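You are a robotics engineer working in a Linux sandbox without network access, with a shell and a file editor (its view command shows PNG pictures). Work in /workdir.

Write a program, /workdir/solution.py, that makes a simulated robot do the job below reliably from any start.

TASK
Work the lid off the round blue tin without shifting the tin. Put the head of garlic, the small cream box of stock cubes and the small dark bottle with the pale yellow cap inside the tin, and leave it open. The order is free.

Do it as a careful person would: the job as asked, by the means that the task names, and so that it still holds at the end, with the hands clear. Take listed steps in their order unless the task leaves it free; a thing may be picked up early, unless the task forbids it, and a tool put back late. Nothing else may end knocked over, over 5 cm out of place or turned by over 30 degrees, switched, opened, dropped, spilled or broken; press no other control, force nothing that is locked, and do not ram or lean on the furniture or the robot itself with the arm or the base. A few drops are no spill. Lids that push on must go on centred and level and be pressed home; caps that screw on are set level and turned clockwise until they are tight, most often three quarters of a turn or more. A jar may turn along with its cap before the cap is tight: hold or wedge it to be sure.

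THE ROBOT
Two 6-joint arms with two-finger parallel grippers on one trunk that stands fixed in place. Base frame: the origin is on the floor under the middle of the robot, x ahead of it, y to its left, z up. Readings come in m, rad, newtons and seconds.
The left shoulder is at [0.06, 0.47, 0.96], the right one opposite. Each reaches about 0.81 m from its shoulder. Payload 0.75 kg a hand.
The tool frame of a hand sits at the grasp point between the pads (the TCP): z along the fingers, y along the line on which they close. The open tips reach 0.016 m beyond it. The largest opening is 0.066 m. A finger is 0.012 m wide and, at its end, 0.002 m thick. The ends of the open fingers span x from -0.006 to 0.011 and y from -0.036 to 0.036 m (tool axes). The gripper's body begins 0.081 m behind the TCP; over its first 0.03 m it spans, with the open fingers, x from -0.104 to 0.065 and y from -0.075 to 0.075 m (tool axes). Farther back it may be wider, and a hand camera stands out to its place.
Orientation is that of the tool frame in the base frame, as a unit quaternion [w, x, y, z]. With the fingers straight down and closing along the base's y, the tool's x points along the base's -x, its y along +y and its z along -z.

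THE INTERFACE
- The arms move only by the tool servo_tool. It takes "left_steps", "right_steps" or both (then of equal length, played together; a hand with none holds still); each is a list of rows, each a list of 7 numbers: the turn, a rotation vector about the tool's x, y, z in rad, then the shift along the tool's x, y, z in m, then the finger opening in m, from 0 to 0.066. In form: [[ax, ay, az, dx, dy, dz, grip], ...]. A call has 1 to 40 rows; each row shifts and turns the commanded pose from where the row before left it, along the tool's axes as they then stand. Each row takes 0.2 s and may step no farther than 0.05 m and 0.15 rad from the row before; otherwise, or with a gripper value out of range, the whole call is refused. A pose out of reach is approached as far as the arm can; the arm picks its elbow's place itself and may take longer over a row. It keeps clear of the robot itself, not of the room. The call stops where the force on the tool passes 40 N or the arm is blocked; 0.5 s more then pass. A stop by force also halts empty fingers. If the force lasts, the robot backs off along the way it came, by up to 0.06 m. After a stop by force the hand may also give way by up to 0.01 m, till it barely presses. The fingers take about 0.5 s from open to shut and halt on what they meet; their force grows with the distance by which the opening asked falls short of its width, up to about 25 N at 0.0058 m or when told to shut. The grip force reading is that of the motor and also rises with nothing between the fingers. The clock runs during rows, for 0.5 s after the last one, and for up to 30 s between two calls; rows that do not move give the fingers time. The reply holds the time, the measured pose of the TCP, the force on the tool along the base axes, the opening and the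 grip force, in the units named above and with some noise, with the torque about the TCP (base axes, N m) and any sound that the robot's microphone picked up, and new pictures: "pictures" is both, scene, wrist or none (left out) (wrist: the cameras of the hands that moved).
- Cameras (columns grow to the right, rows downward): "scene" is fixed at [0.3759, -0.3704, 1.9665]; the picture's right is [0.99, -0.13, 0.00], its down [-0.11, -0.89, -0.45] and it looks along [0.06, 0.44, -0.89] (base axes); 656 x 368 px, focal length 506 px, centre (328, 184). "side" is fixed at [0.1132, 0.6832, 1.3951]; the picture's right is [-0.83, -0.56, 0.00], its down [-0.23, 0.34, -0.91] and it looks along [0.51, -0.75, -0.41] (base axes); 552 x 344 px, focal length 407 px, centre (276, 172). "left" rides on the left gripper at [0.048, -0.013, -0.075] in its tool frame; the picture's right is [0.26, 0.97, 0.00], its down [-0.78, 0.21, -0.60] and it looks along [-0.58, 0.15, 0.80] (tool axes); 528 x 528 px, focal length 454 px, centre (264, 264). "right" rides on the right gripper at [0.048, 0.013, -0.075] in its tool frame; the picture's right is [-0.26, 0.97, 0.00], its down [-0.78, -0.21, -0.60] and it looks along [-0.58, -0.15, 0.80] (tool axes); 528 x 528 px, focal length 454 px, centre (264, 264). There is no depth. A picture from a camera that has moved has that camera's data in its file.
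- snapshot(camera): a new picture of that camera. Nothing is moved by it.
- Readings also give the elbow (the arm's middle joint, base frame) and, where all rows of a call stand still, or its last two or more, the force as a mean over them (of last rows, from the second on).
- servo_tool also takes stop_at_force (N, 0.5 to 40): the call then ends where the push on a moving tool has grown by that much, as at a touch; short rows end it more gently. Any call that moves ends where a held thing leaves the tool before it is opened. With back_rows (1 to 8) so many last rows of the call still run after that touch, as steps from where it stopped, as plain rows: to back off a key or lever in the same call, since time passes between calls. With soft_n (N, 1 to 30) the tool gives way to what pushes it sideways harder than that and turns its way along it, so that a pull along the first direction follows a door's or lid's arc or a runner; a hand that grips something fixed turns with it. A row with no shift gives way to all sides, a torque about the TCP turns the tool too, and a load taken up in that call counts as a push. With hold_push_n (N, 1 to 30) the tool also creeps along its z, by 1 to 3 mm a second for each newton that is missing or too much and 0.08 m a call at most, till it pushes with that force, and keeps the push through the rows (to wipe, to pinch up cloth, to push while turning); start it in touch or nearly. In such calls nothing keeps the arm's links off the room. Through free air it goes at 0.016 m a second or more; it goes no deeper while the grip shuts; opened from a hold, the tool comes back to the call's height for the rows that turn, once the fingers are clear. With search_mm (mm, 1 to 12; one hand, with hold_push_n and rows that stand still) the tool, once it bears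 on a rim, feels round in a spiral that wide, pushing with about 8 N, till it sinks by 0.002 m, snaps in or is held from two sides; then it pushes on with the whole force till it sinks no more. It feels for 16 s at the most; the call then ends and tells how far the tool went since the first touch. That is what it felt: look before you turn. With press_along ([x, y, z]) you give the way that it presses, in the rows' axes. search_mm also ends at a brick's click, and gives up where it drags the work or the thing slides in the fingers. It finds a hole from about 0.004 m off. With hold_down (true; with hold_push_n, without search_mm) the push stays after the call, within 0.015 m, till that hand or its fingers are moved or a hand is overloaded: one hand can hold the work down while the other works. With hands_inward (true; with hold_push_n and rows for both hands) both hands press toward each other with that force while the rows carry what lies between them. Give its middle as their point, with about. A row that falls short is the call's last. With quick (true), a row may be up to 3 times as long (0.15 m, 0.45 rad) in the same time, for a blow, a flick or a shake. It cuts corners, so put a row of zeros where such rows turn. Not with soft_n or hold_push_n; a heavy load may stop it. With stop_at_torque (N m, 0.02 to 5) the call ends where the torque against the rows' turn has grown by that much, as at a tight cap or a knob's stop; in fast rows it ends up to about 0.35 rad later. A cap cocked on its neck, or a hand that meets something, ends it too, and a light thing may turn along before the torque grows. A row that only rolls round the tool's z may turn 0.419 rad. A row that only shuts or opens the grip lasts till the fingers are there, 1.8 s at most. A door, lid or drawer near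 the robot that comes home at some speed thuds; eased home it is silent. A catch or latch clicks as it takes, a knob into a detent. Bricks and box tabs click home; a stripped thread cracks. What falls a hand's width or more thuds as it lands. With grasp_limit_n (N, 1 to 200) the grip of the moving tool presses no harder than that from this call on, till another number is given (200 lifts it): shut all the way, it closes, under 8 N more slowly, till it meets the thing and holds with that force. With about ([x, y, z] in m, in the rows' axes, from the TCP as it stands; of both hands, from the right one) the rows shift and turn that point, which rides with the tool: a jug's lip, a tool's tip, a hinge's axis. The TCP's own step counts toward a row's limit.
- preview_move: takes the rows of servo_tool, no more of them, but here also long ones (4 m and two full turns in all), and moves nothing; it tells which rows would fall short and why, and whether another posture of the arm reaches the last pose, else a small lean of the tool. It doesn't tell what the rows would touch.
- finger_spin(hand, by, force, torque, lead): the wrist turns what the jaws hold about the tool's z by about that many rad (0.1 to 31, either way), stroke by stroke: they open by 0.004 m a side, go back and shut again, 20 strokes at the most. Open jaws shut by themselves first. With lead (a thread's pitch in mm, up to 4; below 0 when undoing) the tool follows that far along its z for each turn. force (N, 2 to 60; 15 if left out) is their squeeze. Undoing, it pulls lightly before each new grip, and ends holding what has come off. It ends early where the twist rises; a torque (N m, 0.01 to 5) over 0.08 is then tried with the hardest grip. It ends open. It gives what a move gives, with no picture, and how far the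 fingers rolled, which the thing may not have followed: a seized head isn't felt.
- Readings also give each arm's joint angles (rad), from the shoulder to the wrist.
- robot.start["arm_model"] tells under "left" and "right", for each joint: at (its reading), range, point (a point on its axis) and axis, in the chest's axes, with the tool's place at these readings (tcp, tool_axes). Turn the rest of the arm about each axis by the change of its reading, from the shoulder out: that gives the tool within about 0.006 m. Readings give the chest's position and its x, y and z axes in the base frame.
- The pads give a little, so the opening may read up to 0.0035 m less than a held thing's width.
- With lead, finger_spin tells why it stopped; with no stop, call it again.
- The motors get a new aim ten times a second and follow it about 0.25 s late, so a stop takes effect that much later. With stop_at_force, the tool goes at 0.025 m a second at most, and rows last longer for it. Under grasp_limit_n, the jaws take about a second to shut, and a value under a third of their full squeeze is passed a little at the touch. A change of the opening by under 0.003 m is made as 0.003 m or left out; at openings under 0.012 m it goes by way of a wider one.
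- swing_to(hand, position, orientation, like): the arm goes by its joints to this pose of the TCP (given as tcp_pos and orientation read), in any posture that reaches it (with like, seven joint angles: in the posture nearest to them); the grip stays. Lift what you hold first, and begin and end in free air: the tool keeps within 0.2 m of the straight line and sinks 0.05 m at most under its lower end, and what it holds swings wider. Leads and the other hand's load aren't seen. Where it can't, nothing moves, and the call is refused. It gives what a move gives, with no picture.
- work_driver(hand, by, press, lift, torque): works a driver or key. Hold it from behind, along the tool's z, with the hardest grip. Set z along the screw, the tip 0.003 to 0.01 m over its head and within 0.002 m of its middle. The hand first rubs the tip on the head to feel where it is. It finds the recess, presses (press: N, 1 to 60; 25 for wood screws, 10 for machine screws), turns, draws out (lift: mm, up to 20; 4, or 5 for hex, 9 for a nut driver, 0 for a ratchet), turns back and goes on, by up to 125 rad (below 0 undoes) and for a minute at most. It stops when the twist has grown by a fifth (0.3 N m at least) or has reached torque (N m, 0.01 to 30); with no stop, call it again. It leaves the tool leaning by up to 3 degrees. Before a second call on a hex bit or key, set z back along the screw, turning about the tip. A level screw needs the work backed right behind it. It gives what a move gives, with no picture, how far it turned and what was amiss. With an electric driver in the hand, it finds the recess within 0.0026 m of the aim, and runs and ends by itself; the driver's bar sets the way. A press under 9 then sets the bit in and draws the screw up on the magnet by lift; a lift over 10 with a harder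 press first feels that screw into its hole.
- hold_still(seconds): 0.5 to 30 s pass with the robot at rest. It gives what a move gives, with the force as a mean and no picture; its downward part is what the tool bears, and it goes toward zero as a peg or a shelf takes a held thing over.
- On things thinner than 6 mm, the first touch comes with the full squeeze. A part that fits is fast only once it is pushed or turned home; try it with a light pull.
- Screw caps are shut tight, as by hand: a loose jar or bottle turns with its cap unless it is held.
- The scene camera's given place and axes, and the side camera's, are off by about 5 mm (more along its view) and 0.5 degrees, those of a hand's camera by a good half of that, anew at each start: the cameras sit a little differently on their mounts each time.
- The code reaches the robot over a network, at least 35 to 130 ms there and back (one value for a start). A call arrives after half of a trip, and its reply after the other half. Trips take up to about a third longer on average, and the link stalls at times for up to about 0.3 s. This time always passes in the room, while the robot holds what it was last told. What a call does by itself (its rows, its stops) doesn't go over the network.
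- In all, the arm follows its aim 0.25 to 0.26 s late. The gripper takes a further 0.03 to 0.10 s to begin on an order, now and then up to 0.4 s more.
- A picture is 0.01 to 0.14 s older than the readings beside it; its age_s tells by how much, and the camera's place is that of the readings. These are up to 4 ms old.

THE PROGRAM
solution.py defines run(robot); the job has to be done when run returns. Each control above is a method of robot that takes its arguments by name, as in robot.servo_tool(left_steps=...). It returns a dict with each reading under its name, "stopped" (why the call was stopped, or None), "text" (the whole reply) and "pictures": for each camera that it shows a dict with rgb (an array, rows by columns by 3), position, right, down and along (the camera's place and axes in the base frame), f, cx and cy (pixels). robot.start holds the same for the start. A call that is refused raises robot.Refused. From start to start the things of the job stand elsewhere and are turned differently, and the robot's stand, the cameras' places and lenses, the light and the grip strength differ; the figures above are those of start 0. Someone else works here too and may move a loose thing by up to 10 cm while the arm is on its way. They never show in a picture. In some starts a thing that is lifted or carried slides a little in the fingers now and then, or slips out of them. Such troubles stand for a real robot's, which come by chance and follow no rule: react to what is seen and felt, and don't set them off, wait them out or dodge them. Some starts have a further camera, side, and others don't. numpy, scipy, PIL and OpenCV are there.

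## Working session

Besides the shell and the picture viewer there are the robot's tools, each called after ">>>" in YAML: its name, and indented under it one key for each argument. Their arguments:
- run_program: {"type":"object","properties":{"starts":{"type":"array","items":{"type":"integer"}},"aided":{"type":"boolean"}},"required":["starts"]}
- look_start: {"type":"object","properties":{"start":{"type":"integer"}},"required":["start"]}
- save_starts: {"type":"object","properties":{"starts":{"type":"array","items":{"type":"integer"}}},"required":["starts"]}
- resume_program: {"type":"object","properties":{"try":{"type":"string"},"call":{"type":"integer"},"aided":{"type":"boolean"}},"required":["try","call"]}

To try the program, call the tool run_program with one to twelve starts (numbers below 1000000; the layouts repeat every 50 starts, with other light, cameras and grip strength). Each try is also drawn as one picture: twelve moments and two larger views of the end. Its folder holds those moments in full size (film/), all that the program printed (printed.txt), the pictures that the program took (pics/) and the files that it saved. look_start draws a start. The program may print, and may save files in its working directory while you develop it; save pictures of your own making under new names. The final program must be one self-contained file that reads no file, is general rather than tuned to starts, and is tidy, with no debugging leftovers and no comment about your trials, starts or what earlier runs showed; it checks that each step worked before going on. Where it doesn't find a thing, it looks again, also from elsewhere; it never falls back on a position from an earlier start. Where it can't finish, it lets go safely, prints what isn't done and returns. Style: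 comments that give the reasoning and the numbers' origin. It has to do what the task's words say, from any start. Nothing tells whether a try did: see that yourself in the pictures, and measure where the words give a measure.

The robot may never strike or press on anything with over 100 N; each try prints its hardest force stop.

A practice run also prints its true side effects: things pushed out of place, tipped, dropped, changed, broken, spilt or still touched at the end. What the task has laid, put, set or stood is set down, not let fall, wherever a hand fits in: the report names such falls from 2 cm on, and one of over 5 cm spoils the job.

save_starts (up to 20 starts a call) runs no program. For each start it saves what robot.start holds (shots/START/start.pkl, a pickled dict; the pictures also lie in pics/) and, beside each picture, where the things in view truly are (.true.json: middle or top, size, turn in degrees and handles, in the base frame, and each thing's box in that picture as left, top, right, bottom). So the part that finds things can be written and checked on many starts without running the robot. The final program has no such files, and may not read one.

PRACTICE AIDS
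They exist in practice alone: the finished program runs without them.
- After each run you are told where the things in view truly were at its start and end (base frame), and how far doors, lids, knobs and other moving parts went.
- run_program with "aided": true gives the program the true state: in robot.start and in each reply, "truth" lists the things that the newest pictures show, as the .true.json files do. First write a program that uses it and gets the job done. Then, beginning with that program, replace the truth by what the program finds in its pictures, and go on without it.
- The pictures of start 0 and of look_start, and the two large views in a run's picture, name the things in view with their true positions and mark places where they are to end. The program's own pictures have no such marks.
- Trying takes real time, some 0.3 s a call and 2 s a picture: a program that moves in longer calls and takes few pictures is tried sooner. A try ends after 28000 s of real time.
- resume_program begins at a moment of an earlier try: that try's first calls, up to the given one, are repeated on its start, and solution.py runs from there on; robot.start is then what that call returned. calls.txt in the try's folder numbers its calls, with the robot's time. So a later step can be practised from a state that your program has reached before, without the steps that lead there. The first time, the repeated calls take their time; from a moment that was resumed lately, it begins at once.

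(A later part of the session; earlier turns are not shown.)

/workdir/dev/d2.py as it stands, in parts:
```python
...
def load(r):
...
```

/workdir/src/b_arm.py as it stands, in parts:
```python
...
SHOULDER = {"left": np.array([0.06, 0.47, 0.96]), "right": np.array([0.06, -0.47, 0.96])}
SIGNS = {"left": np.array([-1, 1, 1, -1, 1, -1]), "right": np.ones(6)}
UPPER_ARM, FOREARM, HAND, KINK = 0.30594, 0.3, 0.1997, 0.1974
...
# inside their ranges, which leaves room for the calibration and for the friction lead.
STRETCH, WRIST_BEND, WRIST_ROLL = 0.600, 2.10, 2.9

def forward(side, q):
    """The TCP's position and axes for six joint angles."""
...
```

```bash
cd /workdir && cat dev/ml.py dev/mp.py dev/mont.py dev/t14.py && ls runs && ls runs/012_start1 && cat runs/012_start1/dbg.txt | head -80 && nproc && free -g
```

```text
import sys,pickle,cv2,glob
from mont import mont
# usage: ml.py cols scale filter run...   (filter: comma list of tag parts or #index)
cols=int(sys.argv[1]); sc=float(sys.argv[2]); flt=sys.argv[3].split(',')
ims=[];lab=[]
for r in sys.argv[4:]:
  for d in sorted(glob.glob(f'runs/{r}')):
    L=pickle.load(open(f'{d}/log.pkl','rb'))
    for i,e in enumerate(L):
        if any((f in e['tag']+' '+e['cam']) or f==f'#{i}' or f==f'#{i-len(L)}' for f in flt):
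            ims.append(cv2.resize(e['pic']['rgb'][:,:,::-1],None,fx=sc,fy=sc,interpolation=cv2.INTER_AREA)); lab.append(f"{d.split('start')[1]}:{i} {e['cam'][0]}")
cv2.imwrite('dev/m.png',mont(ims,cols,lab))
print(len(ims))
import sys,cv2,glob,os
sys.path.insert(0,'/workdir/dev')
from mont import mont
cols=int(sys.argv[1]); sc=float(sys.argv[2])
fs=sys.argv[3:]
ims=[cv2.imread(f) for f in fs]
ims=[cv2.resize(i,None,fx=sc,fy=sc,interpolation=cv2.INTER_AREA if sc<1 else cv2.INTER_CUBIC) for i in ims]
cv2.imwrite('/workdir/dev/m.png',mont(ims,cols,[os.path.basename(f)[:-4] for f in fs]))
import sys,cv2,numpy as np,pickle
import os
if os.path.exists("/workdir/dev/m.png"): os.remove("/workdir/dev/m.png")
def mont(ims,cols,labels=None,size=None):
    if size: ims=[cv2.resize(i,size,interpolation=cv2.INTER_AREA) for i in ims]
    h=max(i.shape[0] for i in ims); w=max(i.shape[1] for i in ims)
    rows=(len(ims)+cols-1)//cols
    M=np.zeros((rows*h,cols*w,3),np.uint8)
    for k,i in enumerate(ims):
        y,x=k//cols*h,k%cols*w
        M[y:y+i.shape[0],x:x+i.shape[1]]=i
        if labels: cv2.putText(M,str(labels[k]),(x+4,y+18),0,0.6,(0,255,255),2)
    return M
if __name__=='__main__':
    cam=sys.argv[1]; a,b=int(sys.argv[2]),int(sys.argv[3]); cols=int(sys.argv[4])
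    ims=[];L=[]
    for s in range(a,b):
        d=pickle.load(open(f'shots/{s}/start.pkl','rb'))
        if cam in d['pictures']:
            ims.append(d['pictures'][cam]['rgb'][:,:,::-1].copy());L.append(s)
    cv2.imwrite('dev/m.png',mont(ims,cols,L))
import json,time,sys
exec(''.join(open(f'/workdir/src/{n}.py').read() for n in 'a_head b_arm c_vision d_plan c_things'.split()))
class R: start={s+k:v for s in SHOULDER for k,v in (('_joint angles',[0,0,0,1,0,1,0]),('_width',.066))}
arms=[Arm(R,s) for s in SHOULDER]
LAY=json.load(open('dev/layouts.json'))
LAY['x']=dict(tin=[.49,-.12],box=[.58,.15,50],gar=[.5,-.27,0],bot=[.65,0.0,0])
LAY['y']=dict(tin=[.54,.08],box=[.6,.25,70],gar=[.55,-.07,0],bot=[.7,0.22,0])
for s,l in LAY.items():
    tin=np.r_[l['tin'],RIM]; T=[]
    for c,k,z in ((Box,'box',.935),(Garlic,'gar',.933),(Bottle,'bot',.965)):
        t=c(); t.pos=np.r_[l[k][:2],z]; t.axes=about(2,np.radians(l[k][2])); T.append(t)
    o=f'{s:>2}'; t0=time.time()
    for t in T:
        solids=[u.solid() for u in T if u is not t]
        best=None
        for a in arms[isinstance(t,Garlic):][:1]:
            for tilt in t.tilts:
                p=plan_pick(a,t,tilt,tin,solids)
                if p is None or (best and p.cost>best[0]): continue
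                h=t.held(*p.poses[-1]); q=plan_put(a,t,h,tin,solids)
                if q and (best is None or p.cost+q.cost<best[0]): best=(p.cost+q.cost,p,q,tilt,h)
        if not best: o+=' | NONE'; continue
        c,p,q,tilt,h=best; P,A=q.poses[-1]; t.pos=P+A@h[0]; t.axes=A@h[1]; d=t.pos-tin
        tl=lambda A:np.degrees(np.arccos(-A[2,2]))
        o+=f' | {p.arm.side[0]} {p.cost:4.1f}+{q.cost:4.1f} t{tl(p.poses[-1][1]):2.0f}>{tl(q.poses[0][1]):2.0f}>{tl(A):2.0f} g{p.gap*1000:3.0f},{q.gap*1000:3.0f} s{q.short*1000:2.0f} r{np.hypot(*d[:2])*1000:2.0f}@{np.degrees(np.arctan2(d[1],d[0])):4.0f}'
    print(o,f'{time.time()-t0:.1f}s')
002_start1
003_start1
004_start0
005_start3
006_start0
006_start1
006_start2
007_start11
007_start14
007_start17
007_start18
007_start5
007_start7
007_start8
008_start1
008_start17
008_start8
009_start0
009_start2
009_start3
009_start4
010_start0
010_start10
010_start5
011_start0
011_start10
011_start4
012_start1
012_start11
012_start12
012_start14
012_start17
012_start2
012_start3
012_start6
012_start7
012_start9
calls.txt
dbg.txt
film
film.png
log.pkl
pics
printed.txt
solution.py
[8]   go r [ 407.6  -35.4 1117.7] tilt 23 err [ 1.6 -0.6 -5.3] [-1.1 -0.7 -0.3] trim [0. 0. 0.] w 0.0659
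[11]   go r [ 326.3   31.9 1114.1] tilt 26 err [ 2.5  1.5 -6.9] [-1.3 -1.  -0.4] trim [0. 0. 0.] w 0.0659
[13]   go r [ 360.    -8.8 1131.7] tilt 20 err [ 0.3  2.3 -5.3] [-1.1 -1.  -0.3] trim [0. 0. 0.] w 0.0659
[15]   go r [ 267.1 -197.4 1211.7] tilt 2 err [-2.   3.9 -4.7] [-0.9 -0.8 -0.1] trim [0. 0. 0.] w 0.0659
[18]   go r [ 270. -520. 1170.] tilt 9 err [-0.4 -1.2  1.7] [ 0.1 -0.7 -0.2] trim [0. 0. 0.] w 0.0659
[19]   go l [ 356.2  501.7 1211.7] tilt 2 err [-0.9 -0.2 -0.7] [ 0.5 -0.2 -0.2] trim [0. 0. 0.] w 0.0659
[22]   go l [ 365.3  304.3 1211.7] tilt 2 err [-2.6 -3.2 -2. ] [ 0.5 -0.3 -0.1] trim [0. 0. 0.] w 0.0659
[24]   go l [ 337.9  101.9 1131.1] tilt 18 err [-0.  -1.8 -5.3] [ 1.1 -0.7 -0.1] trim [0. 0. 0.] w 0.0659
[27]   go l [ 393.7  173.6 1131.1] tilt 17 err [-1.6 -2.2 -2.3] [ 1.  -0.8 -0. ] trim [0. 0. 0.] w 0.0659
[29]   go l [ 374.3  125.5 1158.3] tilt 5 err [-1.8 -2.2 -3.8] [ 1.  -0.7  0.1] trim [0. 0. 0.] w 0.0659
[30]   go l [ 436.2   83.9 1056.7] tilt 11 err [-2.7 -1.3 -5.1] [ 1.3 -0.7 -0.4] trim [0. 0. 0.] w 0.0659
[31]   go l [ 436.2   83.9 1056.7] tilt 12 err [0.2 1.  0.3] [-0.2  0.1  0.3] trim [-2.6 -1.4 -5.5] w 0.0659
[33]   go l [ 440.4   79.6 1017.3] tilt 11 err [ 0.2  1.5 -2.5] [ 0.1  0.3 -0.1] trim [-2.6 -1.4 -5.5] w 0.0659
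[34]   go l [ 440.4   79.6 1017.3] tilt 12 err [2.7 0.  2.8] [-0.1 -0.6  0.4] trim [-2.4  0.1 -8. ] w 0.0659
[35]   go l [ 440.4   79.6 1017.3] tilt 12 err [ 0.6 -0.5 -1. ] [ 0.  -0.1  0.3] trim [ 0.3  0.1 -5.1] w 0.0657
[39] HEARD ['heard: pop']
[39]   go l [ 438.6   78.  1045.4] tilt 11 err [-0.9 -0.8 -1.3] [ 0.1  0.3 -0.1] trim [ 0.3  0.1 -5.1] w 0.0197
[41]   go l [ 438.6   78.  1090.4] tilt 11 err [-0.6 -1.1 -2.3] [ 0.3  0.5 -0.1] trim [ 0.3  0.1 -5.1] w 0.0193
[46]   go l [480.6 580.1 964.4] tilt 11 err [-1.8 -0.3  4.4] [-1.3  0.6 -0. ] trim [ 0.3  0.1 -5.1] w 0.019
[47]   go l [480.6 580.1 964.4] tilt 11 err [ 0.2  0.7 -0.1] [ 0.4  0.3 -0.1] trim [-1.2 -0.1 -0.6] w 0.019
[48]   go l [480.6 580.1 958.4] tilt 11 err [ 0.8  0.9 -0.7] [ 0.4  0.1 -0.1] trim [-1.2 -0.1 -0.6] w 0.019
[49]   go l [480.6 580.1 953.4] tilt 12 err [ 1.1  0.6 -0.5] [ 0.3  0.  -0.1] trim [-1.2 -0.1 -0.6] w 0.019
[50]   go l [480.6 580.1 948.4] tilt 12 err [1.2 0.6 2.2] [ 0.4 -0.2 -0.3] trim [-1.2 -0.1 -0.6] w 0.019
[51]   go l [480.6 580.1 943.4] tilt 12 err [1.1 1.1 4.8] [ 0.3 -0.6 -0.3] trim [-1.2 -0.1 -0.6] w 0.019
[52]   go l [480.6 580.1 939.4] tilt 12 err [1.7 2.1 7.4] [ 0.4 -0.8 -0.3] trim [-1.2 -0.1 -0.6] w 0.019
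[55]   go l [ 480.6  580.1 1004.4] tilt 12 err [ 0.3  0.8 -0.3] [ 0.  -0.1  0.4] trim [-1.2 -0.1 -0.6] w 0.0501
[59]   go l [ 361.4  322.  1104.6] tilt 1 err [ 1.2 -2.9 -1.9] [ 0.8 -0.1  0.1] trim [-1.2 -0.1 -0.6] w 0.0659
[63]   go l [ 399.8  304.2 1030.4] tilt 12 err [ 0.3  0.  -2.2] [ 1.2 -0.1 -0.3] trim [-1.2 -0.1 -0.6] w 0.0659
[65]   go l [425.6 311.1 959.3] tilt 12 err [ 0.1  1.2 -1.9] [ 1.   0.  -0.3] trim [-1.2 -0.1 -0.6] w 0.058
[72]   go l [ 425.7  314.1 1074.5] tilt 12 err [ 0.4  1.1 -2.7] [ 0.7 -0.   0.1] trim [-1.2 -0.1 -0.6] w 0.0
[75]   go l [ 270.  520. 1170.] tilt 9 err [ 0.9 -0.1 -1.4] [ 0.6 -0.1 -0.2] trim [-1.2 -0.1 -0.6] w 0.0659
[77]   go l [ 400.5  390.5 1104.6] tilt 1 err [ 3.  -1.2 -4.1] [ 0.6 -0.3  0.1] trim [-1.2 -0.1 -0.6] w 0.0659
[81]   go l [ 440.3  385.5 1030.4] tilt 12 err [ 0.7 -1.5 -2.3] [ 0.9 -0.2 -0. ] trim [-1.2 -0.1 -0.6] w 0.0659
[82]   go l [ 440.3  385.5 1030.4] tilt 11 err [-1.4  0.6 -2.8] [ 0.1  0.8 -0.1] trim [-0.7 -1.7 -3.1] w 0.0659
[83]   go l [ 440.3  385.5 1030.4] tilt 12 err [1.3 1.4 3.8] [-0.2 -0.8  0.5] trim [-2.  -1.1 -6.1] w 0.0659
[85]   go l [465.5 394.2 959.3] tilt 12 err [1.2 2.  4.3] [-0.2 -0.7 -0.1] trim [-2.  -1.1 -6.1] w 0.0577
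[86]   go l [465.5 394.2 959.3] tilt 12 err [-0.4  0.4 -0.3] [ 0.1 -0.2  0.4] trim [-0.8  0.9 -1.7] w 0.0577
[91]   go l [ 463.8  394.3 1076.4] tilt 11 err [-0.2 -2.4 -2.7] [-0.2  0.4  0.3] trim [-0.8  0.9 -1.7] w 0.0293
[95]   go l [ 425.3  110.7 1066.4] tilt 11 err [-1.2 -3.5 -6. ] [ 0.5 -0.1  0.5] trim [-0.8  0.9 -1.7] w 0.0291
[96]   go l [ 425.3  110.7 1066.4] tilt 11 err [-0.1 -2.1 -0.6] [ 0.1 -0.1 -0.2] trim [-2.  -2.7 -7.8] w 0.0291
[97]   go l [ 425.3  110.7 1066.4] tilt 11 err [-0.1  0.6 -1.9] [ 0.2  0.3 -0.2] trim [-2.1 -4.7 -8.3] w 0.0291
[98]   go l [ 425.3  110.7 1045.4] tilt 11 err [-0.9  2.3 -1.7] [ 0.1  0.3 -0.2] trim [-2.1 -4.7 -8.3] w 0.0291
[99]   go l [ 425.3  110.7 1020.4] tilt 11 err [-0.7  3.3 -2.7] [ 0.4  0.2 -0.1] trim [-2.1 -4.7 -8.3] w 0.0291
[100]   go l [ 425.3  110.7 1000.4] tilt 11 err [-0.6  3.3 -1.3] [ 0.3  0.1 -0.2] trim [-2.1 -4.7 -8.3] w 0.0291
[102]   go l [425.3 110.7 980.4] tilt 11 err [-1.7  3.   1.4] [ 0.1  0.3 -0.1] trim [-2.1 -4.7 -8.3] w 0.0291
[103]   go l [425.3 110.7 980.4] tilt 11 err [1.5 1.  0.6] [-0.1 -0.2  0.2] trim [-3.8 -1.8 -7. ] w 0.0291
[104]   go l [425.3 110.7 980.4] tilt 11 err [ 2.   1.1 -0.1] [-0.  -0.2  0.3] trim [-2.2 -0.8 -6.4] w 0.0291
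[105]   go l [425.3 110.7 974.4] tilt 11 err [ 0.8  0.9 -0.7] [0.2 0.  0.2] trim [-2.2 -0.8 -6.4] w 0.0291
[106]   go l [425.3 110.7 969.4] tilt 11 err [1.2 0.5 1.9] [-0.  -0.2  0.2] trim [-2.2 -0.8 -6.4] w 0.0293
[107]   go l [425.3 110.7 964.4] tilt 12 err [2.5 1.  6.2] [-0.3 -0.7  0.2] trim [-2.2 -0.8 -6.4] w 0.0293
[111]   go l [ 425.3  110.7 1066.4] tilt 11 err [ 0.1 -0.4  1.5] [-0.1 -0.1  0.1] trim [-2.2 -0.8 -6.4] w 0.0421
[113]   go l [ 366.3  129.2 1151.9] tilt 4 err [ 0.1 -1.3  2.7] [ 0.1 -0.8 -0.2] trim [-2.2 -0.8 -6.4] w 0.0659
[113] PUT box of w 0.0293 0.0293 gaps [35.8 18.6  0. ] slid [ 4.5  0.6 10.5] down 10.2 fell 0.0 tilt 0 off [ 1.9  3.1 -0. ]
[116]   go l [ 270.  520. 1170.] tilt 8 err [ 1.2 -2.4  5.5] [-1.2 -0.  -0.3] trim [-2.2 -0.8 -6.4] w 0.0659
[119]   go r [ 305.6 -142.1 1102.6] tilt 1 err [ 1.4  1.2 -5.9] [-1.2 -0.6 -0.3] trim [0. 0. 0.] w 0.0659
[122]   go r [ 339.6 -132.7 1008.3] tilt 17 err [ 2.2 -1.9 -4.6] [-1.1 -0.8 -0.1] trim [0. 0. 0.] w 0.0659
[123]   go r [ 339.6 -132.7 1008.3] tilt 17 err [-0.9  0.6 -0.1] [ 0.1  0.2 -0.2] trim [ 2.2 -2.  -4.4] w 0.0659
[125]   go r [ 356.6 -103.6  940.2] tilt 18 err [ 2.1 -1.3 -1.3] [ 0.2 -0.2 -0.1] trim [ 2.2 -2.  -4.4] w 0.0659
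[126]   go r [ 356.6 -103.6  940.2] tilt 17 err [-0.3  0.4  0.4] [-0.1  0.1  0.2] trim [ 4.3 -3.3 -5.8] w 0.0659
[130]   go r [ 356.5 -102.1 1061.2] tilt 16 err [-2.7  2.8 -0.1] [-0.6  0.2  0.1] trim [ 4.3 -3.3 -5.8] w 0.0451
[132]   go r [ 423.3   51.2 1062.1] tilt 33 err [-1.   3.5 -3.6] [-0.4  0.1 -0.1] trim [ 4.3 -3.3 -5.8] w 0.0451
[133]   go r [ 423.3   51.2 1062.1] tilt 33 err [ 0.   1.1 -0.9] [-0.2  0.3  0.3] trim [ 3.3  0.1 -9.3] w 0.0451
[135]   go r [ 423.3   51.2 1041.1] tilt 29 err [-0.3 -0.5  2.1] [-0.1  0.3  0.1] trim [ 3.3  0.1 -9.3] w 0.0451
[136]   go r [ 423.3   51.2 1016.1] tilt 28 err [-0.4 -0.9  1. ] [0.  0.1 0.2] trim [ 3.3  0.1 -9.3] w 0.0451
[137]   go r [423.3  51.2 996.1] tilt 24 err [-0.5 -2.4  2.8] [-0.2  0.   0.1] trim [ 3.3  0.1 -9.3] w 0.0451
[138]   go r [423.3  51.2 976.1] tilt 22 err [-0.3 -2.1 -0.3] [-0.3  0.1  0.1] trim [ 3.3  0.1 -9.3] w 0.0451
[139]   go r [423.3  51.2 976.1] tilt 22 err [ 1.2 -0.6  1.9] [-0.3 -0.1  0.1] trim [ 3.  -2.  -9.6] w 0.0451
[140]   go r [423.3  51.2 970.1] tilt 22 err [ 1.1 -0.2 -0.8] [-0.4  0.1  0.1] trim [ 3.  -2.  -9.6] w 0.0451
[142]   go r [423.3  51.2 965.1] tilt 22 err [ 0.5  0.2 -0.1] [-0.4  0.2  0.1] trim [ 3.  -2.  -9.6] w 0.0451
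[142]   go r [423.3  51.2 960.1] tilt 22 err [ 0.5  0.1 -0.4] [-0.4  0.2  0.1] trim [ 3.  -2.  -9.6] w 0.0451
[143]   go r [423.3  51.2 955.1] tilt 22 err [0.5 0.2 0.4] [-0.3  0.1  0.1] trim [ 3.  -2.  -9.6] w 0.0451
[147]   go r [ 423.3   51.2 1062.1] tilt 33 err [0.8 2.1 2.1] [-0.1  0.  -0.1] trim [ 3.  -2.  -9.6] w 0.0571
[149]   go r [ 348.2  -20.3 1121.9] tilt 19 err [-1.6  3.8  1.2] [-0.3 -0.2  0. ] trim [ 3.  -2.  -9.6] w 0.0659
[149] PUT head o w 0.0451 0.0451 gaps [16.2  4.7 10. ] slid [ 0.5  2.1 -1.3] down -0.6 fell 11.0 tilt 0 off [  0.5   1.6 -10.9]
[153]   go r [ 270. -520. 1170.] tilt 8 err [-2.7  2.8  9.5] [1.3 0.3 0.3] trim [ 3.  -2.  -9.6] w 0.0659
[156]   go l [ 558.6  243.8 1111.8] tilt 15 err [ 1.  -0.5 -0.6] [0.  1.  0.2] trim [-2.2 -0.8 -6.4] w 0.0659
[160]   go l [ 599.2  243.4 1052.3] tilt 51 err [-0.4  0.6  5.3] [0.1 0.1 0. ] trim [-2.2 -0.8 -6.4] w 0.0659
[160]   go l [ 599.2  243.4 1052.3] tilt 52 err [ 0.3 -0.6  1.5] [-0.4 -0.3 -0.1] trim [-2.6 -0.4 -1.1] w 0.0659
[162]   go l [ 660.3  217.7 1015.1] tilt 52 err [ 0.4 -0.2  0.6] [-0.2 -0.5 -0.3] trim [-2.6 -0.4 -1.1] w 0.0477
[166]   go l [ 661.8  218.5 1135.5] tilt 52 err [ 1.   0.6 -2.3] [ 0.  -0.1  0.3] trim [-2.6 -0.4 -1.1] w 0.0203
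2
               total        used        free      shared  buff/cache   available
Mem:               3           0           3           0           0           3
Swap:              0           0           0
```

View /workdir/start0/pics/000_scene.png

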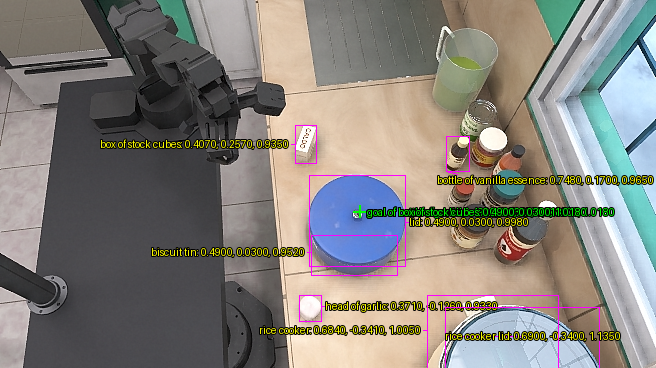

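```bash
cd /workdir && PYTHONPATH=$PYTHONPATH python dev/ml.py 3 0.9 '#0' '012_start*' '011_start0' '011_start4' && cat runs/012_start2/printed.txt | cut -c1-220 | head -40
```

```text
12
STOP 27.4 servo_tool stopped in row 4 (left hand): the force on the tool passed its limit at 40 N (the readings are from after the stop); the commanded pose is now the measured one
STOP 37.3 servo_tool stopped in row 4 (left hand): the force on the tool passed its limit at 40 N (the readings are from after the stop); the commanded pose is now the measured one
STOP 38.4 servo_tool stopped in row 3 (left hand): the force on the tool passed its limit at 40 N (the readings are from after the stop); the commanded pose is now the measured one
tin [-2.  2. -0.] 0.0201 lid down 4.8 0.0199
STOP 73.4 servo_tool stopped in row 5 (left hand): the held thing left the tool; the commanded pose is now the measured one
LOST box of stock cubes 0.0292 0.0095 [73.4]
MOVED before near look box of stock cubes [71. 49.  0.]
STOP 112.5 servo_tool stopped in row 3 (left hand): the force on the tool passed its limit at 40 N (the readings are from after the stop); the commanded pose is now the measured one
STOP 117.9 servo_tool stopped in row 2 (left hand): the force on the tool passed its limit at 40 N (the readings are from after the stop); the commanded pose is now the measured one
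STOP 121.0 servo_tool stopped in row 2 (left hand): the force on the tool passed its limit at 40 N (the readings are from after the stop); the commanded pose is now the measured one
STOP 122.1 servo_tool stopped in row 3 (left hand): the force on the tool passed its limit at 40 N (the readings are from after the stop); the commanded pose is now the measured one
STOP 123.3 servo_tool stopped in row 3 (left hand): the force on the tool passed its limit at 40 N (the readings are from after the stop); the commanded pose is now the measured one
STOP 126.9 servo_tool stopped in row 9 (left hand): the force on the tool passed its limit at 40 N (the readings are from after the stop); the commanded pose is now the measured one
STOP 183.6 servo_tool stopped in row 2 (left hand): the force on the tool passed its limit at 40 N (the readings are from after the stop); the commanded pose is now the measured one
STOP 187.6 servo_tool stopped in row 10 (left hand): the force on the tool passed its limit at 40 N (the readings are from after the stop); the commanded pose is now the measured one
STOP 188.7 servo_tool stopped in row 3 (left hand): the force on the tool passed its limit at 40 N (the readings are from after the stop); the commanded pose is now the measured one
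LOST bottle of vanilla essence 0.0219 0.0219 [188.7]
STOP 190.9 servo_tool stopped in row 3 (left hand): the force on the tool passed its limit at 40 N (the readings are from after the stop); the commanded pose is now the measured one
Not done: tilted {'name': 'bottle of vanilla essence', 'centre': [0.648, -0.02, 0.929], 'size': [0.038, 0.038, 0.11], 'yaw': 61.0, 'tilt': 90, 'foot_top_z': [0.905, 0.953]}
```

View /workdir/dev/m.png

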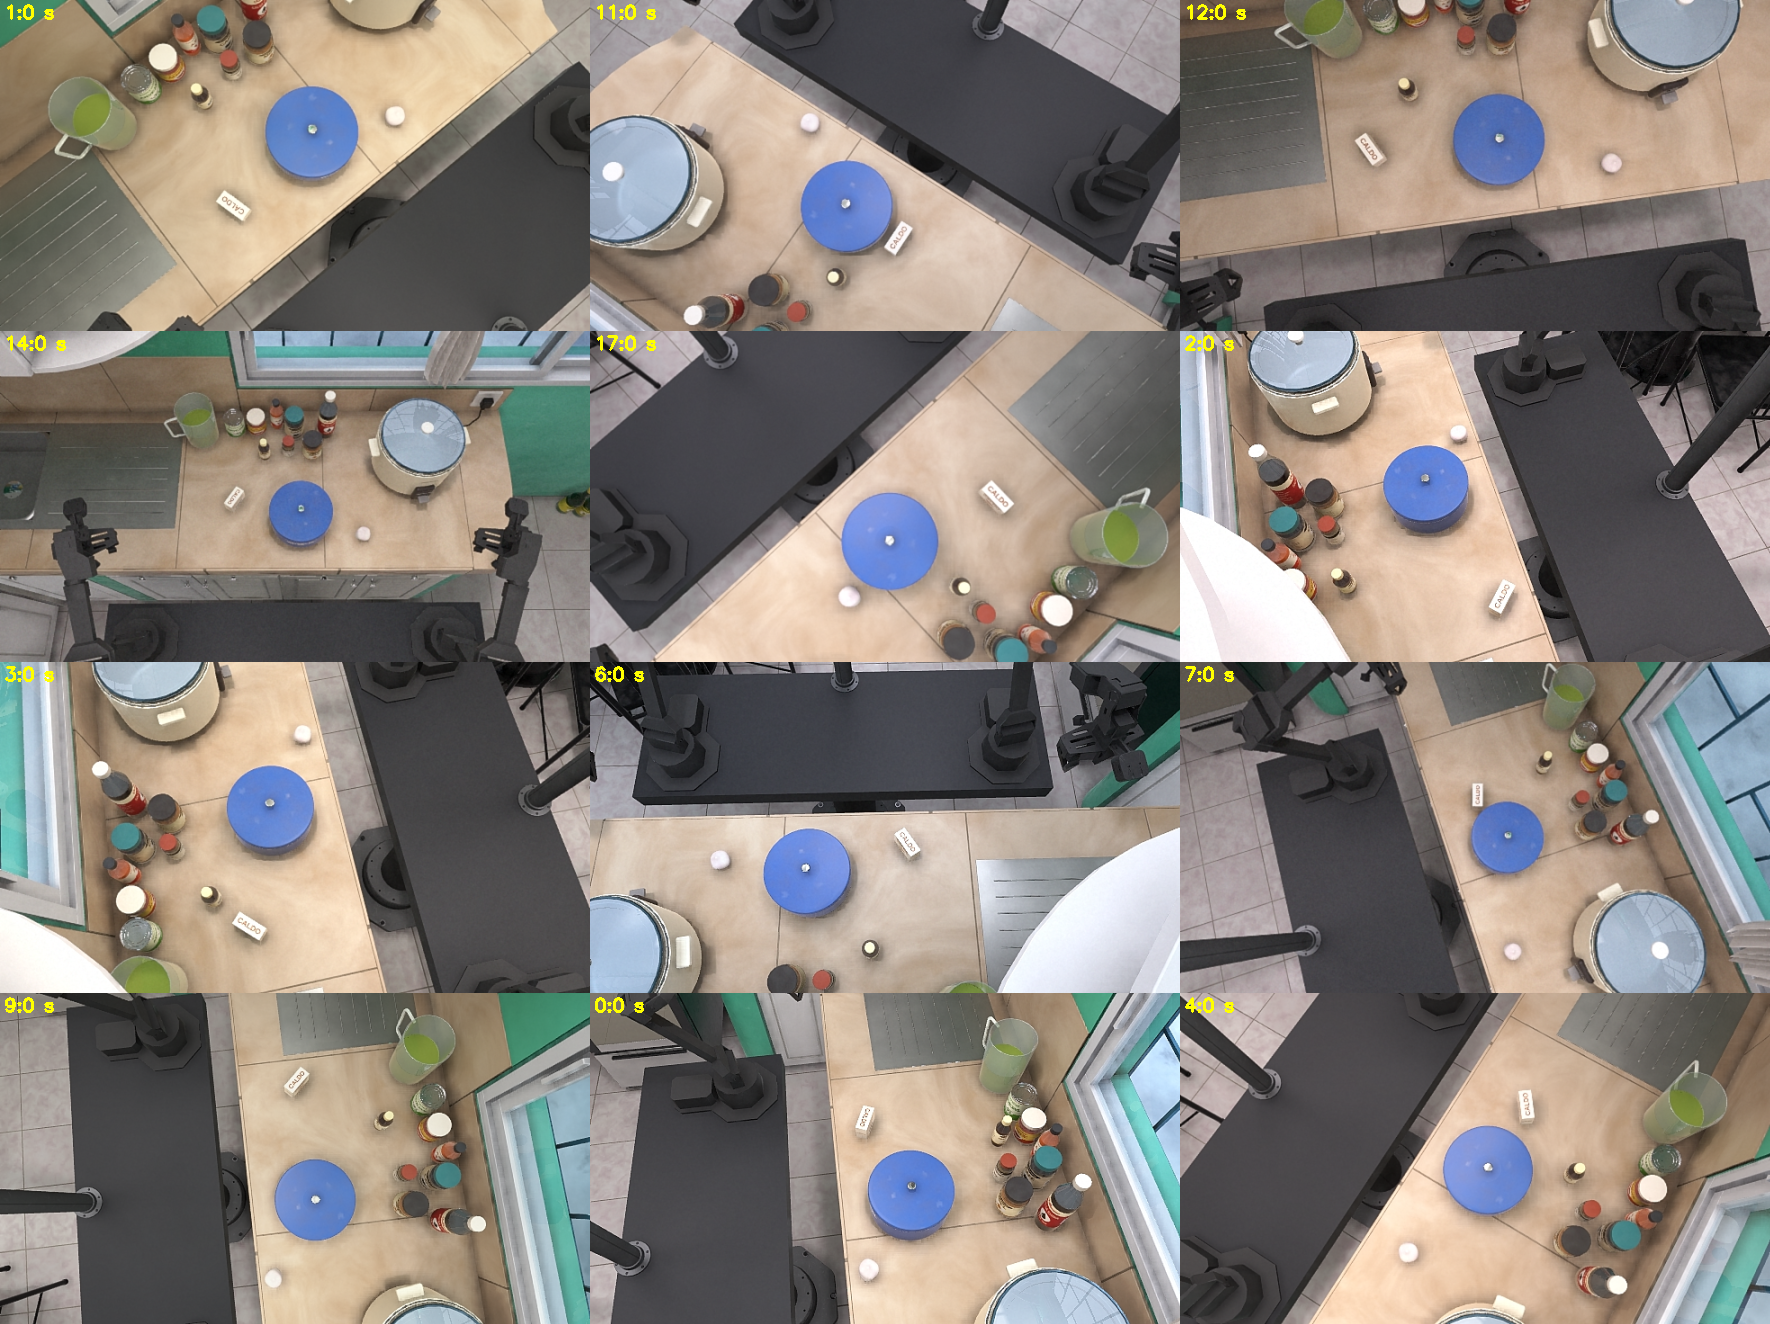

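```bash
cd /workdir && python dev/ml.py 6 0.55 'bring left,bring right' '012_start3' '012_start9'; python - <<'E'
import pickle
L=pickle.load(open('runs/012_start3/log.pkl','rb'))
for i,e in enumerate(L): print(i,e['cam'],e['tag'],e['clock'])
E
```

```text
0 scene <module>>run>run>do 3.3
1 right do>calibrate>look>look 7.4
2 right do>calibrate>look>look 10.3
3 right do>calibrate>look>look 12.4
4 right run>do>look>look 14.6
5 left run>do>look>look 19.1
6 left run>do>look>look 21.2
7 left do>calibrate>look>look 23.5
8 left do>calibrate>look>look 26.7
9 left do>calibrate>look>look 28.6
10 left do>open_tin>look>look 32.8
11 scene run>run>do>open_tin 42.3
12 scene run>run>do>bring 58.0
13 left do>bring>look>look 61.1
14 left do>bring>look>look 64.6
15 left do>bring>look>look 73.3
16 left do>bring>look>look 77.1
17 left do>bring>look>look 86.1
18 left do>bring>look>look 92.3
19 scene run>run>do>bring 92.3
20 right do>bring>look>look 98.7
21 right do>bring>look>look 103.7
22 right do>bring>look>look 111.0
23 right do>bring>look>look 114.4
24 right do>bring>look>look 126.4
25 right do>bring>look>look 132.7
26 scene run>run>do>bring 132.7
27 left do>bring>look>look 139.1
28 left do>bring>look>look 144.6
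29 left do>bring>look>look 151.2
30 left do>bring>look>look 155.7
31 left do>bring>look>look 168.8
32 left do>bring>look>look 176.3
33 scene <module>>run>run>do 180.8Traceback (most recent call last):
  File "/workdir/dev/ml.py", line 12, in <module>
    cv2.imwrite('dev/m.png',mont(ims,cols,lab))
                            ~~~~^^^^^^^^^^^^^^
  File "/workdir/dev/mont.py", line 6, in mont
    h=max(i.shape[0] for i in ims); w=max(i.shape[1] for i in ims)
ValueError: max() iterable argument is empty
```

```bash
cd /workdir && python dev/ml.py 6 0.55 'bring>look' '012_start3' '012_start9'
```

```text
36
```

View /workdir/dev/m.png

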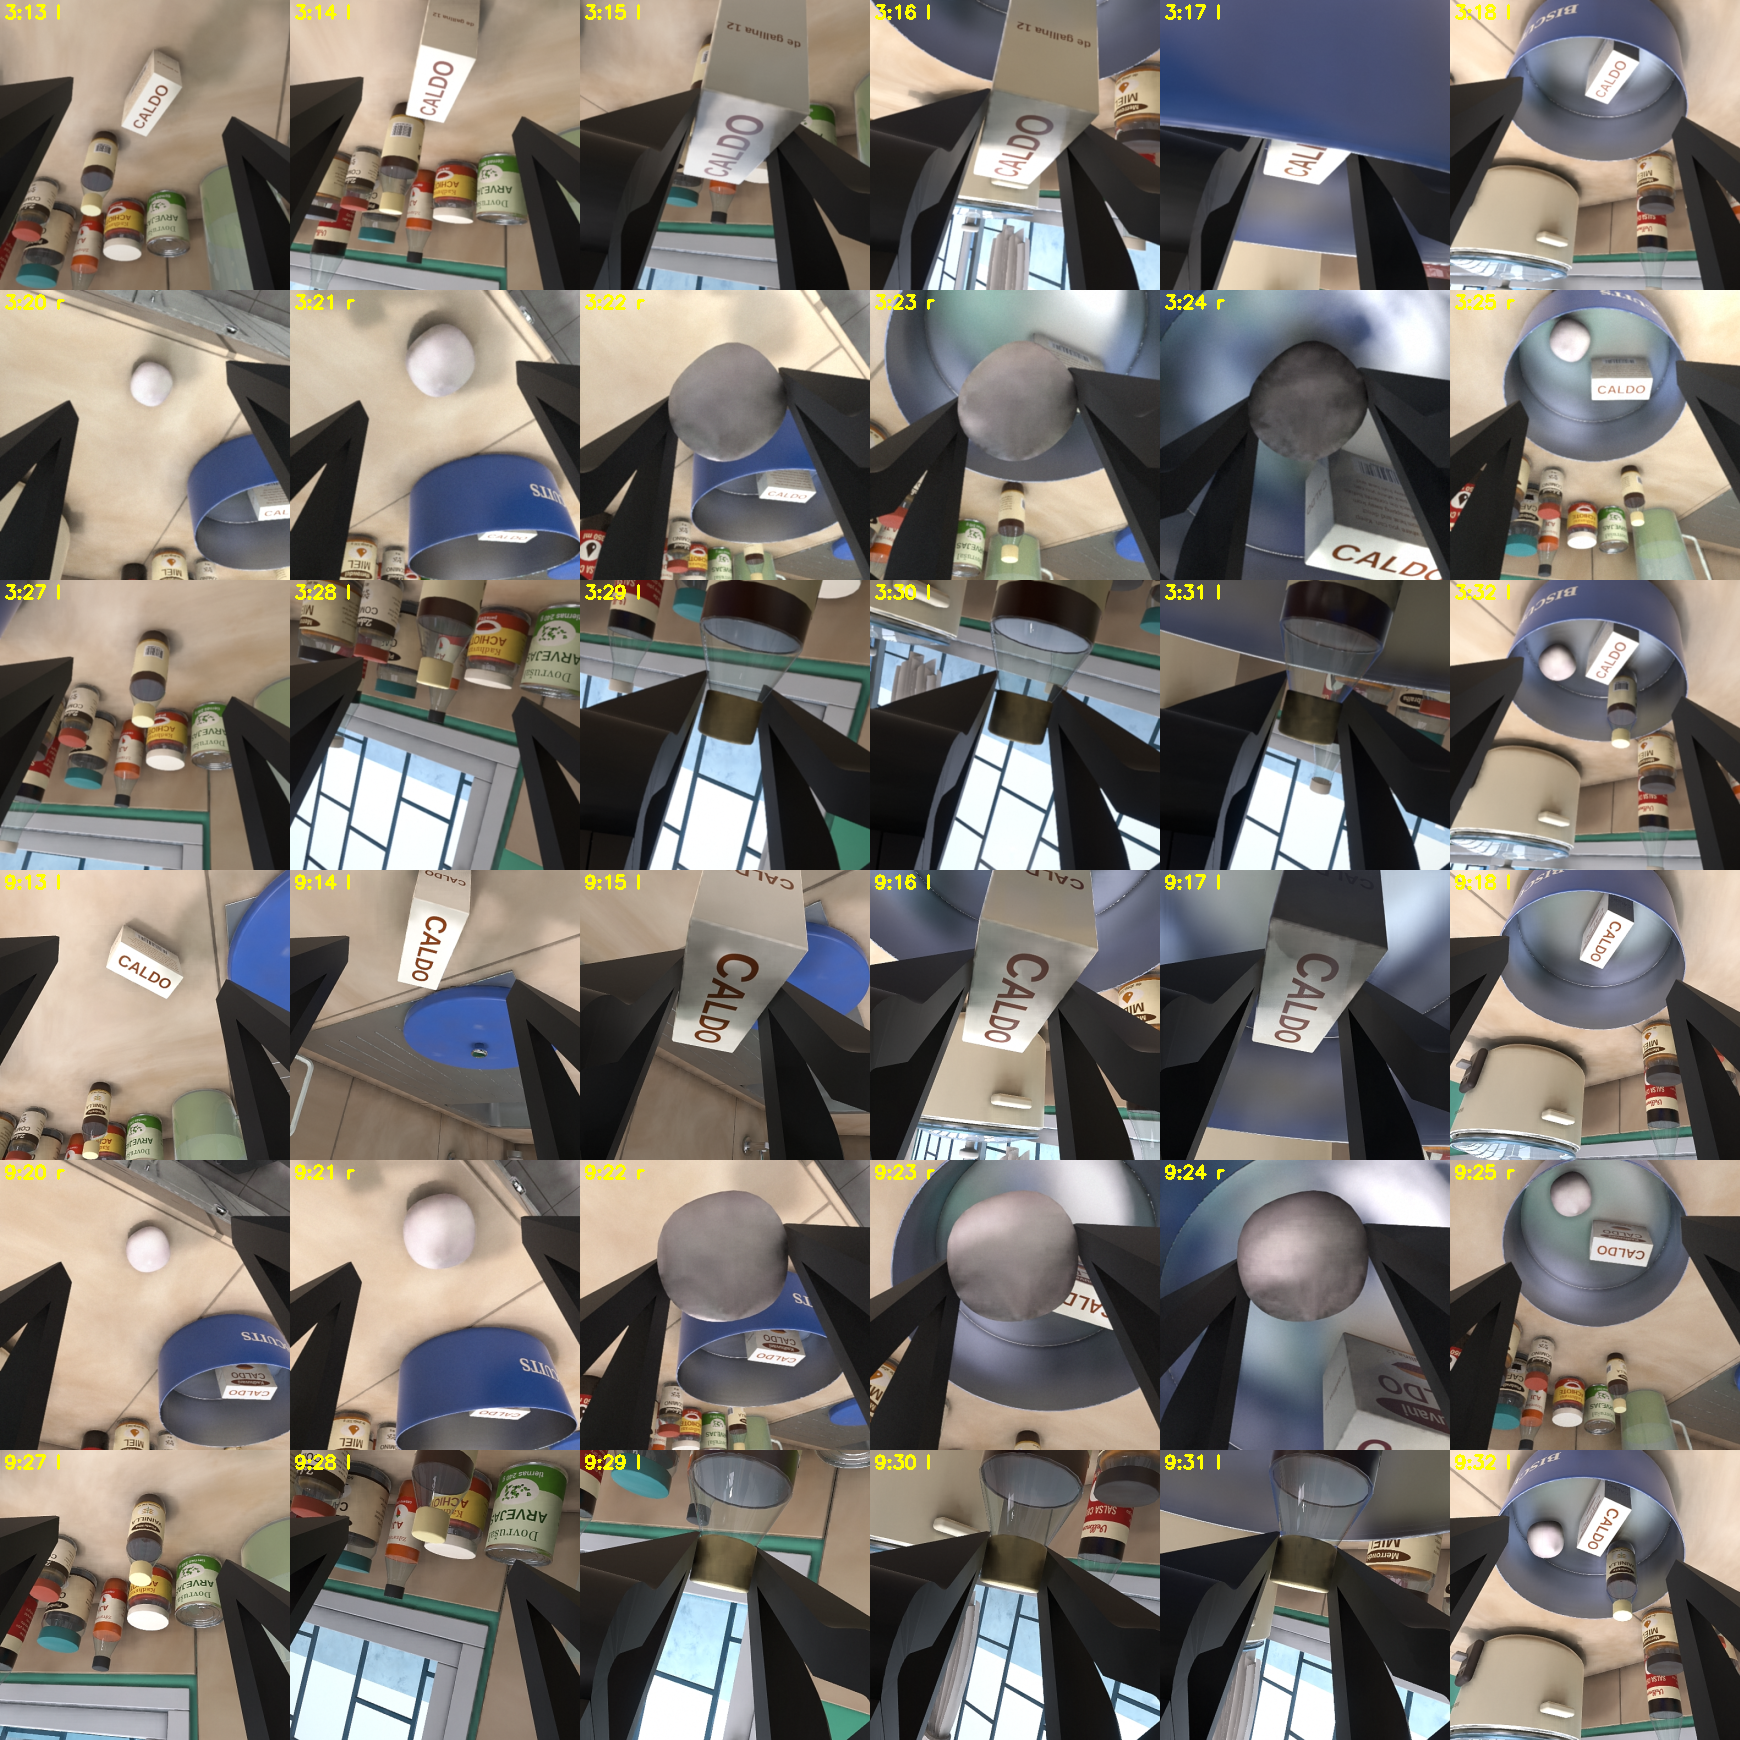

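```bash
cd /workdir && cat > dev/t16.py <<'E'
from d2 import *
rows=[]
for d in sorted(glob.glob('runs/01[012]_*')):
    L=pickle.load(open(d+'/log.pkl','rb')); o=[]
    for e in L:
        if e['cam'] not in SHOULDER: continue
        s=e['cam']; q=np.delete(e['last'][s+'_joint angles'],2)*SIGNS[s]; p,A=forward(s,q)
        span=np.linalg.norm(p-A[:,2]*HAND-SHOULDER[s]); F=np.linalg.norm(e['last'][s+'_ft_force'])
        rows.append((span,F)); o.append((span,F,s))
    o=np.array([x[:2] for x in o])
    print(d[5:],' '.join(f"{(o[(o[:,0]>a)&(o[:,0]<=b),1].max() if ((o[:,0]>a)&(o[:,0]<=b)).any() else 0):5.0f}" for a,b in ((0,.5),(.5,.55),(.55,.57),(.57,.58),(.58,.59),(.59,.595),(.595,.61))))
E
cd /workdir && python dev/t16.py; head -c 1500 runs/012_start2/calls.txt; grep -c STOP runs/012*/printed.txt
```

```text
1 1.0 s swing_to
2 3.2 s swing_to
3 3.2 s snapshot
4 7.2 s servo_tool
5 7.3 s snapshot
6 10.0 s servo_tool
7 10.1 s snapshot
8 12.1 s servo_tool
9 12.1 s snapshot
10 14.2 s servo_tool
11 14.3 s snapshot
12 16.7 s servo_tool
13 18.7 s servo_tool
14 18.7 s snapshot
15 20.7 s servo_tool
16 20.8 s snapshot
17 23.1 s servo_tool
18 23.2 s snapshot
19 26.1 s servo_tool
20 26.2 s snapshot
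21 27.4 s servo_tool
22 27.4 s snapshot
23 30.1 s servo_tool
24 31.1 s servo_tool
25 31.1 s snapshot
26 32.7 s servo_tool
27 33.6 s servo_tool
28 34.6 s servo_tool
29 36.0 s servo_tool
30 37.3 s servo_tool
31 38.4 s servo_tool
32 38.5 s snapshot
33 43.6 s servo_tool
34 44.6 s servo_tool
35 45.5 s servo_tool
36 46.7 s servo_tool
37 47.8 s servo_tool
38 49.0 s servo_tool
39 50.4 s servo_tool
40 51.9 s servo_tool
41 53.3 s servo_tool
42 54.4 s servo_tool
43 54.5 s snapshot
44 58.0 s servo_tool
45 58.1 s snapshot
46 63.4 s servo_tool
47 64.3 s servo_tool
48 64.4 s snapshot
49 66.4 s servo_tool
50 67.3 s servo_tool
51 68.3 s servo_tool
52 71.2 s servo_tool
53 73.4 s servo_tool
54 73.5 s snapshot
55 73.8 s snapshot
56 75.2 s servo_tool
57 78.2 s servo_tool
58 78.2 s snapshot
59 81.3 s servo_tool
60 81.4 s snapshot
61 86.7 s servo_tool
62 87.7 s servo_tool
63 87.7 s snapshot
64 87.8 s snapshot
65 92.5 s servo_tool
66 92.6 s snapshot
67 97.2 s servo_tool
68 97.3 s snapshot
69 99.2 s servo_tool
70 100.2 s servo_tool
71 101.2 s servo_tool
72 103.9 s servo_tool
73 106.3 s servo_tool
74 106.4 s snapshot
75 111.runs/012_start1/printed.txt:0
runs/012_start11/printed.txt:11
runs/012_start12/printed.txt:0
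runs/012_start14/printed.txt:1
runs/012_start17/printed.txt:3
runs/012_start2/printed.txt:14
runs/012_start3/printed.txt:3
runs/012_start6/printed.txt:11
runs/012_start7/printed.txt:6
runs/012_start9/printed.txt:0Traceback (most recent call last):
  File "/workdir/dev/t16.py", line 4, in <module>
    L=pickle.load(open(d+'/log.pkl','rb')); o=[]
                  ~~~~^^^^^^^^^^^^^^^^^^^
FileNotFoundError: [Errno 2] No such file or directory: 'runs/010_start0/log.pkl'
```

```bash
cd /workdir && sed -i "s#runs/01\[012\]_\*#runs/01[12]_*#" dev/t16.py && python dev/t16.py
```

```text
011_start0    16    32    12    31    32    34    30
011_start10    10    22    24    30    33    32    39
011_start4    20    25     0     9    36    34    33
012_start1    16    21    28    30     0    38    36
012_start11    18    23    29    29    34    33    35
012_start12    16    23    28     0    35     0    37
012_start14    17    24    28    23    32    37    26
012_start17    14    23    28     0    37    38    37
012_start2    20    24     0    31    31    39    37
012_start3    19    19    29    31    34    32    36
012_start6    21    21    24     6    33    38    38
012_start7    21    22    28    31     9    36    36
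012_start9    19    20    25     5    32    40    33
```

```bash
cd /workdir && sed -i 's/STRETCH, WRIST_BEND, WRIST_ROLL = 0.600/STRETCH, WRIST_BEND, WRIST_ROLL = 0.583/' src/a_head.py src/b_arm.py && sed -i 's/for a in arms\[isinstance(t,Garlic):\]\[:1\]:/for a in arms:/' dev/t14.py && python dev/t14.py; python - <<'E'
import json
for s,l in json.load(open('/workdir/dev/layouts.json')).items(): print(s,l['tin'],end=' | ')
E
```

```text
 0 | l  0.8+ 1.3 t17>25>17 g 35, 16 s 0 r33@ 115 | l  0.5+ 1.6 t40>40>32 g 15, 13 s 0 r44@ -60 | NONE 1.7s
 1 | l  0.8+ 1.1 t11>11>11 g 36, 20 s 0 r33@ 115 | l  0.5+ 1.3 t40>26>23 g 15, 19 s 0 r55@ -75 | l  0.0+ 0.5 t52>52>52 g 72, 19 s 0 r55@   0 3.9s
 2 | l  0.7+ 5.1 t29>47>37 g 35,  6 s10 r33@ 115 | r  0.8+ 1.1 t11>13>14 g 17, 16 s 0 r55@-120 | l  0.0+ 1.4 t66>79>66 g 81, 12 s 0 r44@ -30 2.2s
 3 | l  0.4+ 3.9 t29>43>33 g 35,  9 s10 r33@ 130 | r  0.8+ 2.0 t17>12> 0 g 16, 10 s 0 r44@-120 | l  0.0+ 0.8 t60>74>60 g 81, 17 s 0 r44@ -15 1.9s
 4 | l  0.7+ 0.9 t 0> 3> 0 g 37, 15 s 0 r44@ 115 | r  0.5+ 9.2 t34>36>26 g 15,  1 s10 r33@-120 | l  0.0+ 0.5 t43>43>43 g 55, 20 s 0 r44@   0 2.1s
 5 | l  0.7+ 1.9 t29>37>25 g 20, 11 s 0 r33@ 115 | r  0.9+ 1.1 t11> 1>14 g 17, 16 s 0 r55@-135 | l  0.1+ 0.6 t54>61>54 g 39, 19 s 0 r55@   0 3.2s
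 6 | l  0.6+ 1.9 t29>37>25 g 35, 11 s 0 r33@ 115 | r  0.9+ 1.1 t11> 1>14 g 17, 17 s 0 r55@-135 | l  0.0+ 0.6 t54>61>54 g 69, 19 s 0 r55@   0 2.3s
 7 | l  1.2+ 1.0 t 6> 6> 6 g 21, 15 s 0 r44@ 115 | r  0.6+ 8.9 t29>36>26 g 16,  1 s10 r33@-120 | l  0.0+ 0.4 t40>40>40 g 85, 20 s 0 r44@   0 2.2s
 8 | l  0.4+ 3.9 t23>41>31 g 35,  8 s 5 r33@ 130 | r  0.4+ 9.0 t40>30>20 g 15,  1 s10 r44@-135 | l  0.0+ 0.7 t60>72>60 g 91, 19 s 0 r44@ -15 1.2s
 9 | l  0.6+ 1.9 t29>37>25 g 35, 11 s 0 r33@ 115 | r  0.8+ 1.1 t11> 1>14 g 17, 16 s 0 r55@-135 | l  0.0+ 0.6 t54>61>54 g 92, 19 s 0 r55@   0 2.5s
10 | l  0.6+ 3.9 t29>43>33 g 35,  9 s10 r33@ 130 | r  0.8+ 2.4 t17> 9> 3 g 16,  7 s 0 r55@-135 | l  0.0+ 0.9 t63>75>63 g 50, 19 s 0 r44@ -30 1.9s
11 | l  9.2+ 2.8 t21>32>24 g  2,  9 s 0 r33@ 115 | r  0.8+ 1.8 t11>13> 3 g 17,  9 s 0 r44@-105 | l  0.3+ 0.5 t49>50>49 g 23, 22 s 0 r55@   0 2.6s
12 | l  0.6+ 1.7 t23>33>23 g 35, 11 s 0 r33@ 130 | r  0.8+ 4.4 t23>22>11 g 16,  6 s10 r44@-120 | l  0.0+ 0.5 t57>61>57 g 74, 20 s 0 r55@   0 1.9s
13 | l  0.8+ 1.0 t 6> 6> 6 g 25, 15 s 0 r44@ 115 | r  0.7+ 8.4 t23>36>26 g 16,  3 s14 r33@-135 | l  0.1+ 0.4 t40>40>40 g 52, 20 s 0 r44@   0 2.8s
14 | l  0.6+ 1.2 t17>26>17 g 35, 16 s 0 r33@ 115 | r  0.8+ 1.4 t17>12> 0 g 16, 12 s 0 r44@-120 | l  0.0+ 0.5 t54>54>54 g 69, 21 s 0 r55@   0 2.1s
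15 | l  0.8+ 1.1 t11>11>11 g 36, 20 s 0 r33@ 115 | r  0.8+ 9.9 t17>35>23 g 16,  1 s14 r44@-135 | l  0.0+ 0.5 t49>49>49 g 65, 20 s 0 r55@   0 2.1s
16 | l  0.7+ 1.1 t11>17>11 g 36, 21 s 0 r33@ 115 | r  0.5+ 4.8 t34>24>14 g 15,  5 s10 r44@-105 | l  0.0+ 0.5 t43>43>43 g 56, 20 s 0 r55@   0 2.3s
17 | l  0.6+ 1.2 t17>26>17 g 35, 16 s 0 r33@ 115 | r  1.1+ 1.4 t11>12> 0 g 17, 12 s 0 r44@-120 | l  0.2+ 0.5 t54>54>54 g 31, 21 s 0 r55@   0 2.4s
18 | l  0.5+ 1.7 t23>33>23 g 35, 11 s 0 r33@ 130 | r  0.7+ 4.5 t23>22>11 g 16,  6 s10 r44@-120 | l  0.3+ 0.5 t57>61>57 g 23, 20 s 0 r55@   0 1.7s
19 | l  0.6+ 1.1 t11>17>11 g 36, 21 s 0 r33@ 115 | r  0.9+ 4.6 t11>23>11 g 17,  6 s10 r44@-120 | l  0.0+ 0.5 t43>43>43 g 91, 20 s 0 r55@   0 2.7s
 x | l  2.8+36.1 t38>56>45 g 26, -6 s 5 r44@ 175 | r  0.5+ 1.9 t40>21>14 g 15, 18 s 0 r33@  -0 | NONE 1.8s
 y | l  2.5+ 1.3 t21>28>21 g 29, 14 s 0 r33@ 115 | r  0.5+71.3 t40>51>46 g 15, -9 s 0 r33@-120 | l  0.0+ 0.5 t49>52>49 g 53, 20 s 0 r55@   0 1.1s
0 [0.49, 0.03] | 1 [0.44, 0.08] | 2 [0.44, -0.12] | 3 [0.49, -0.07] | 4 [0.44, 0.08] | 5 [0.44, -0.07] | 6 [0.44, -0.07] | 7 [0.44, 0.08] | 8 [0.54, -0.02] | 9 [0.44, -0.07] | 10 [0.49, -0.07] | 11 [0.44, -0.02] | 12 [0.49, -0.02] | 13 [0.44, 0.08] | 14 [0.44, -0.02] | 15 [0.44, 0.08] | 16 [0.44, 0.03] | 17 [0.44, -0.02] | 18 [0.49, -0.02] | 19 [0.44, 0.03] | 
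```

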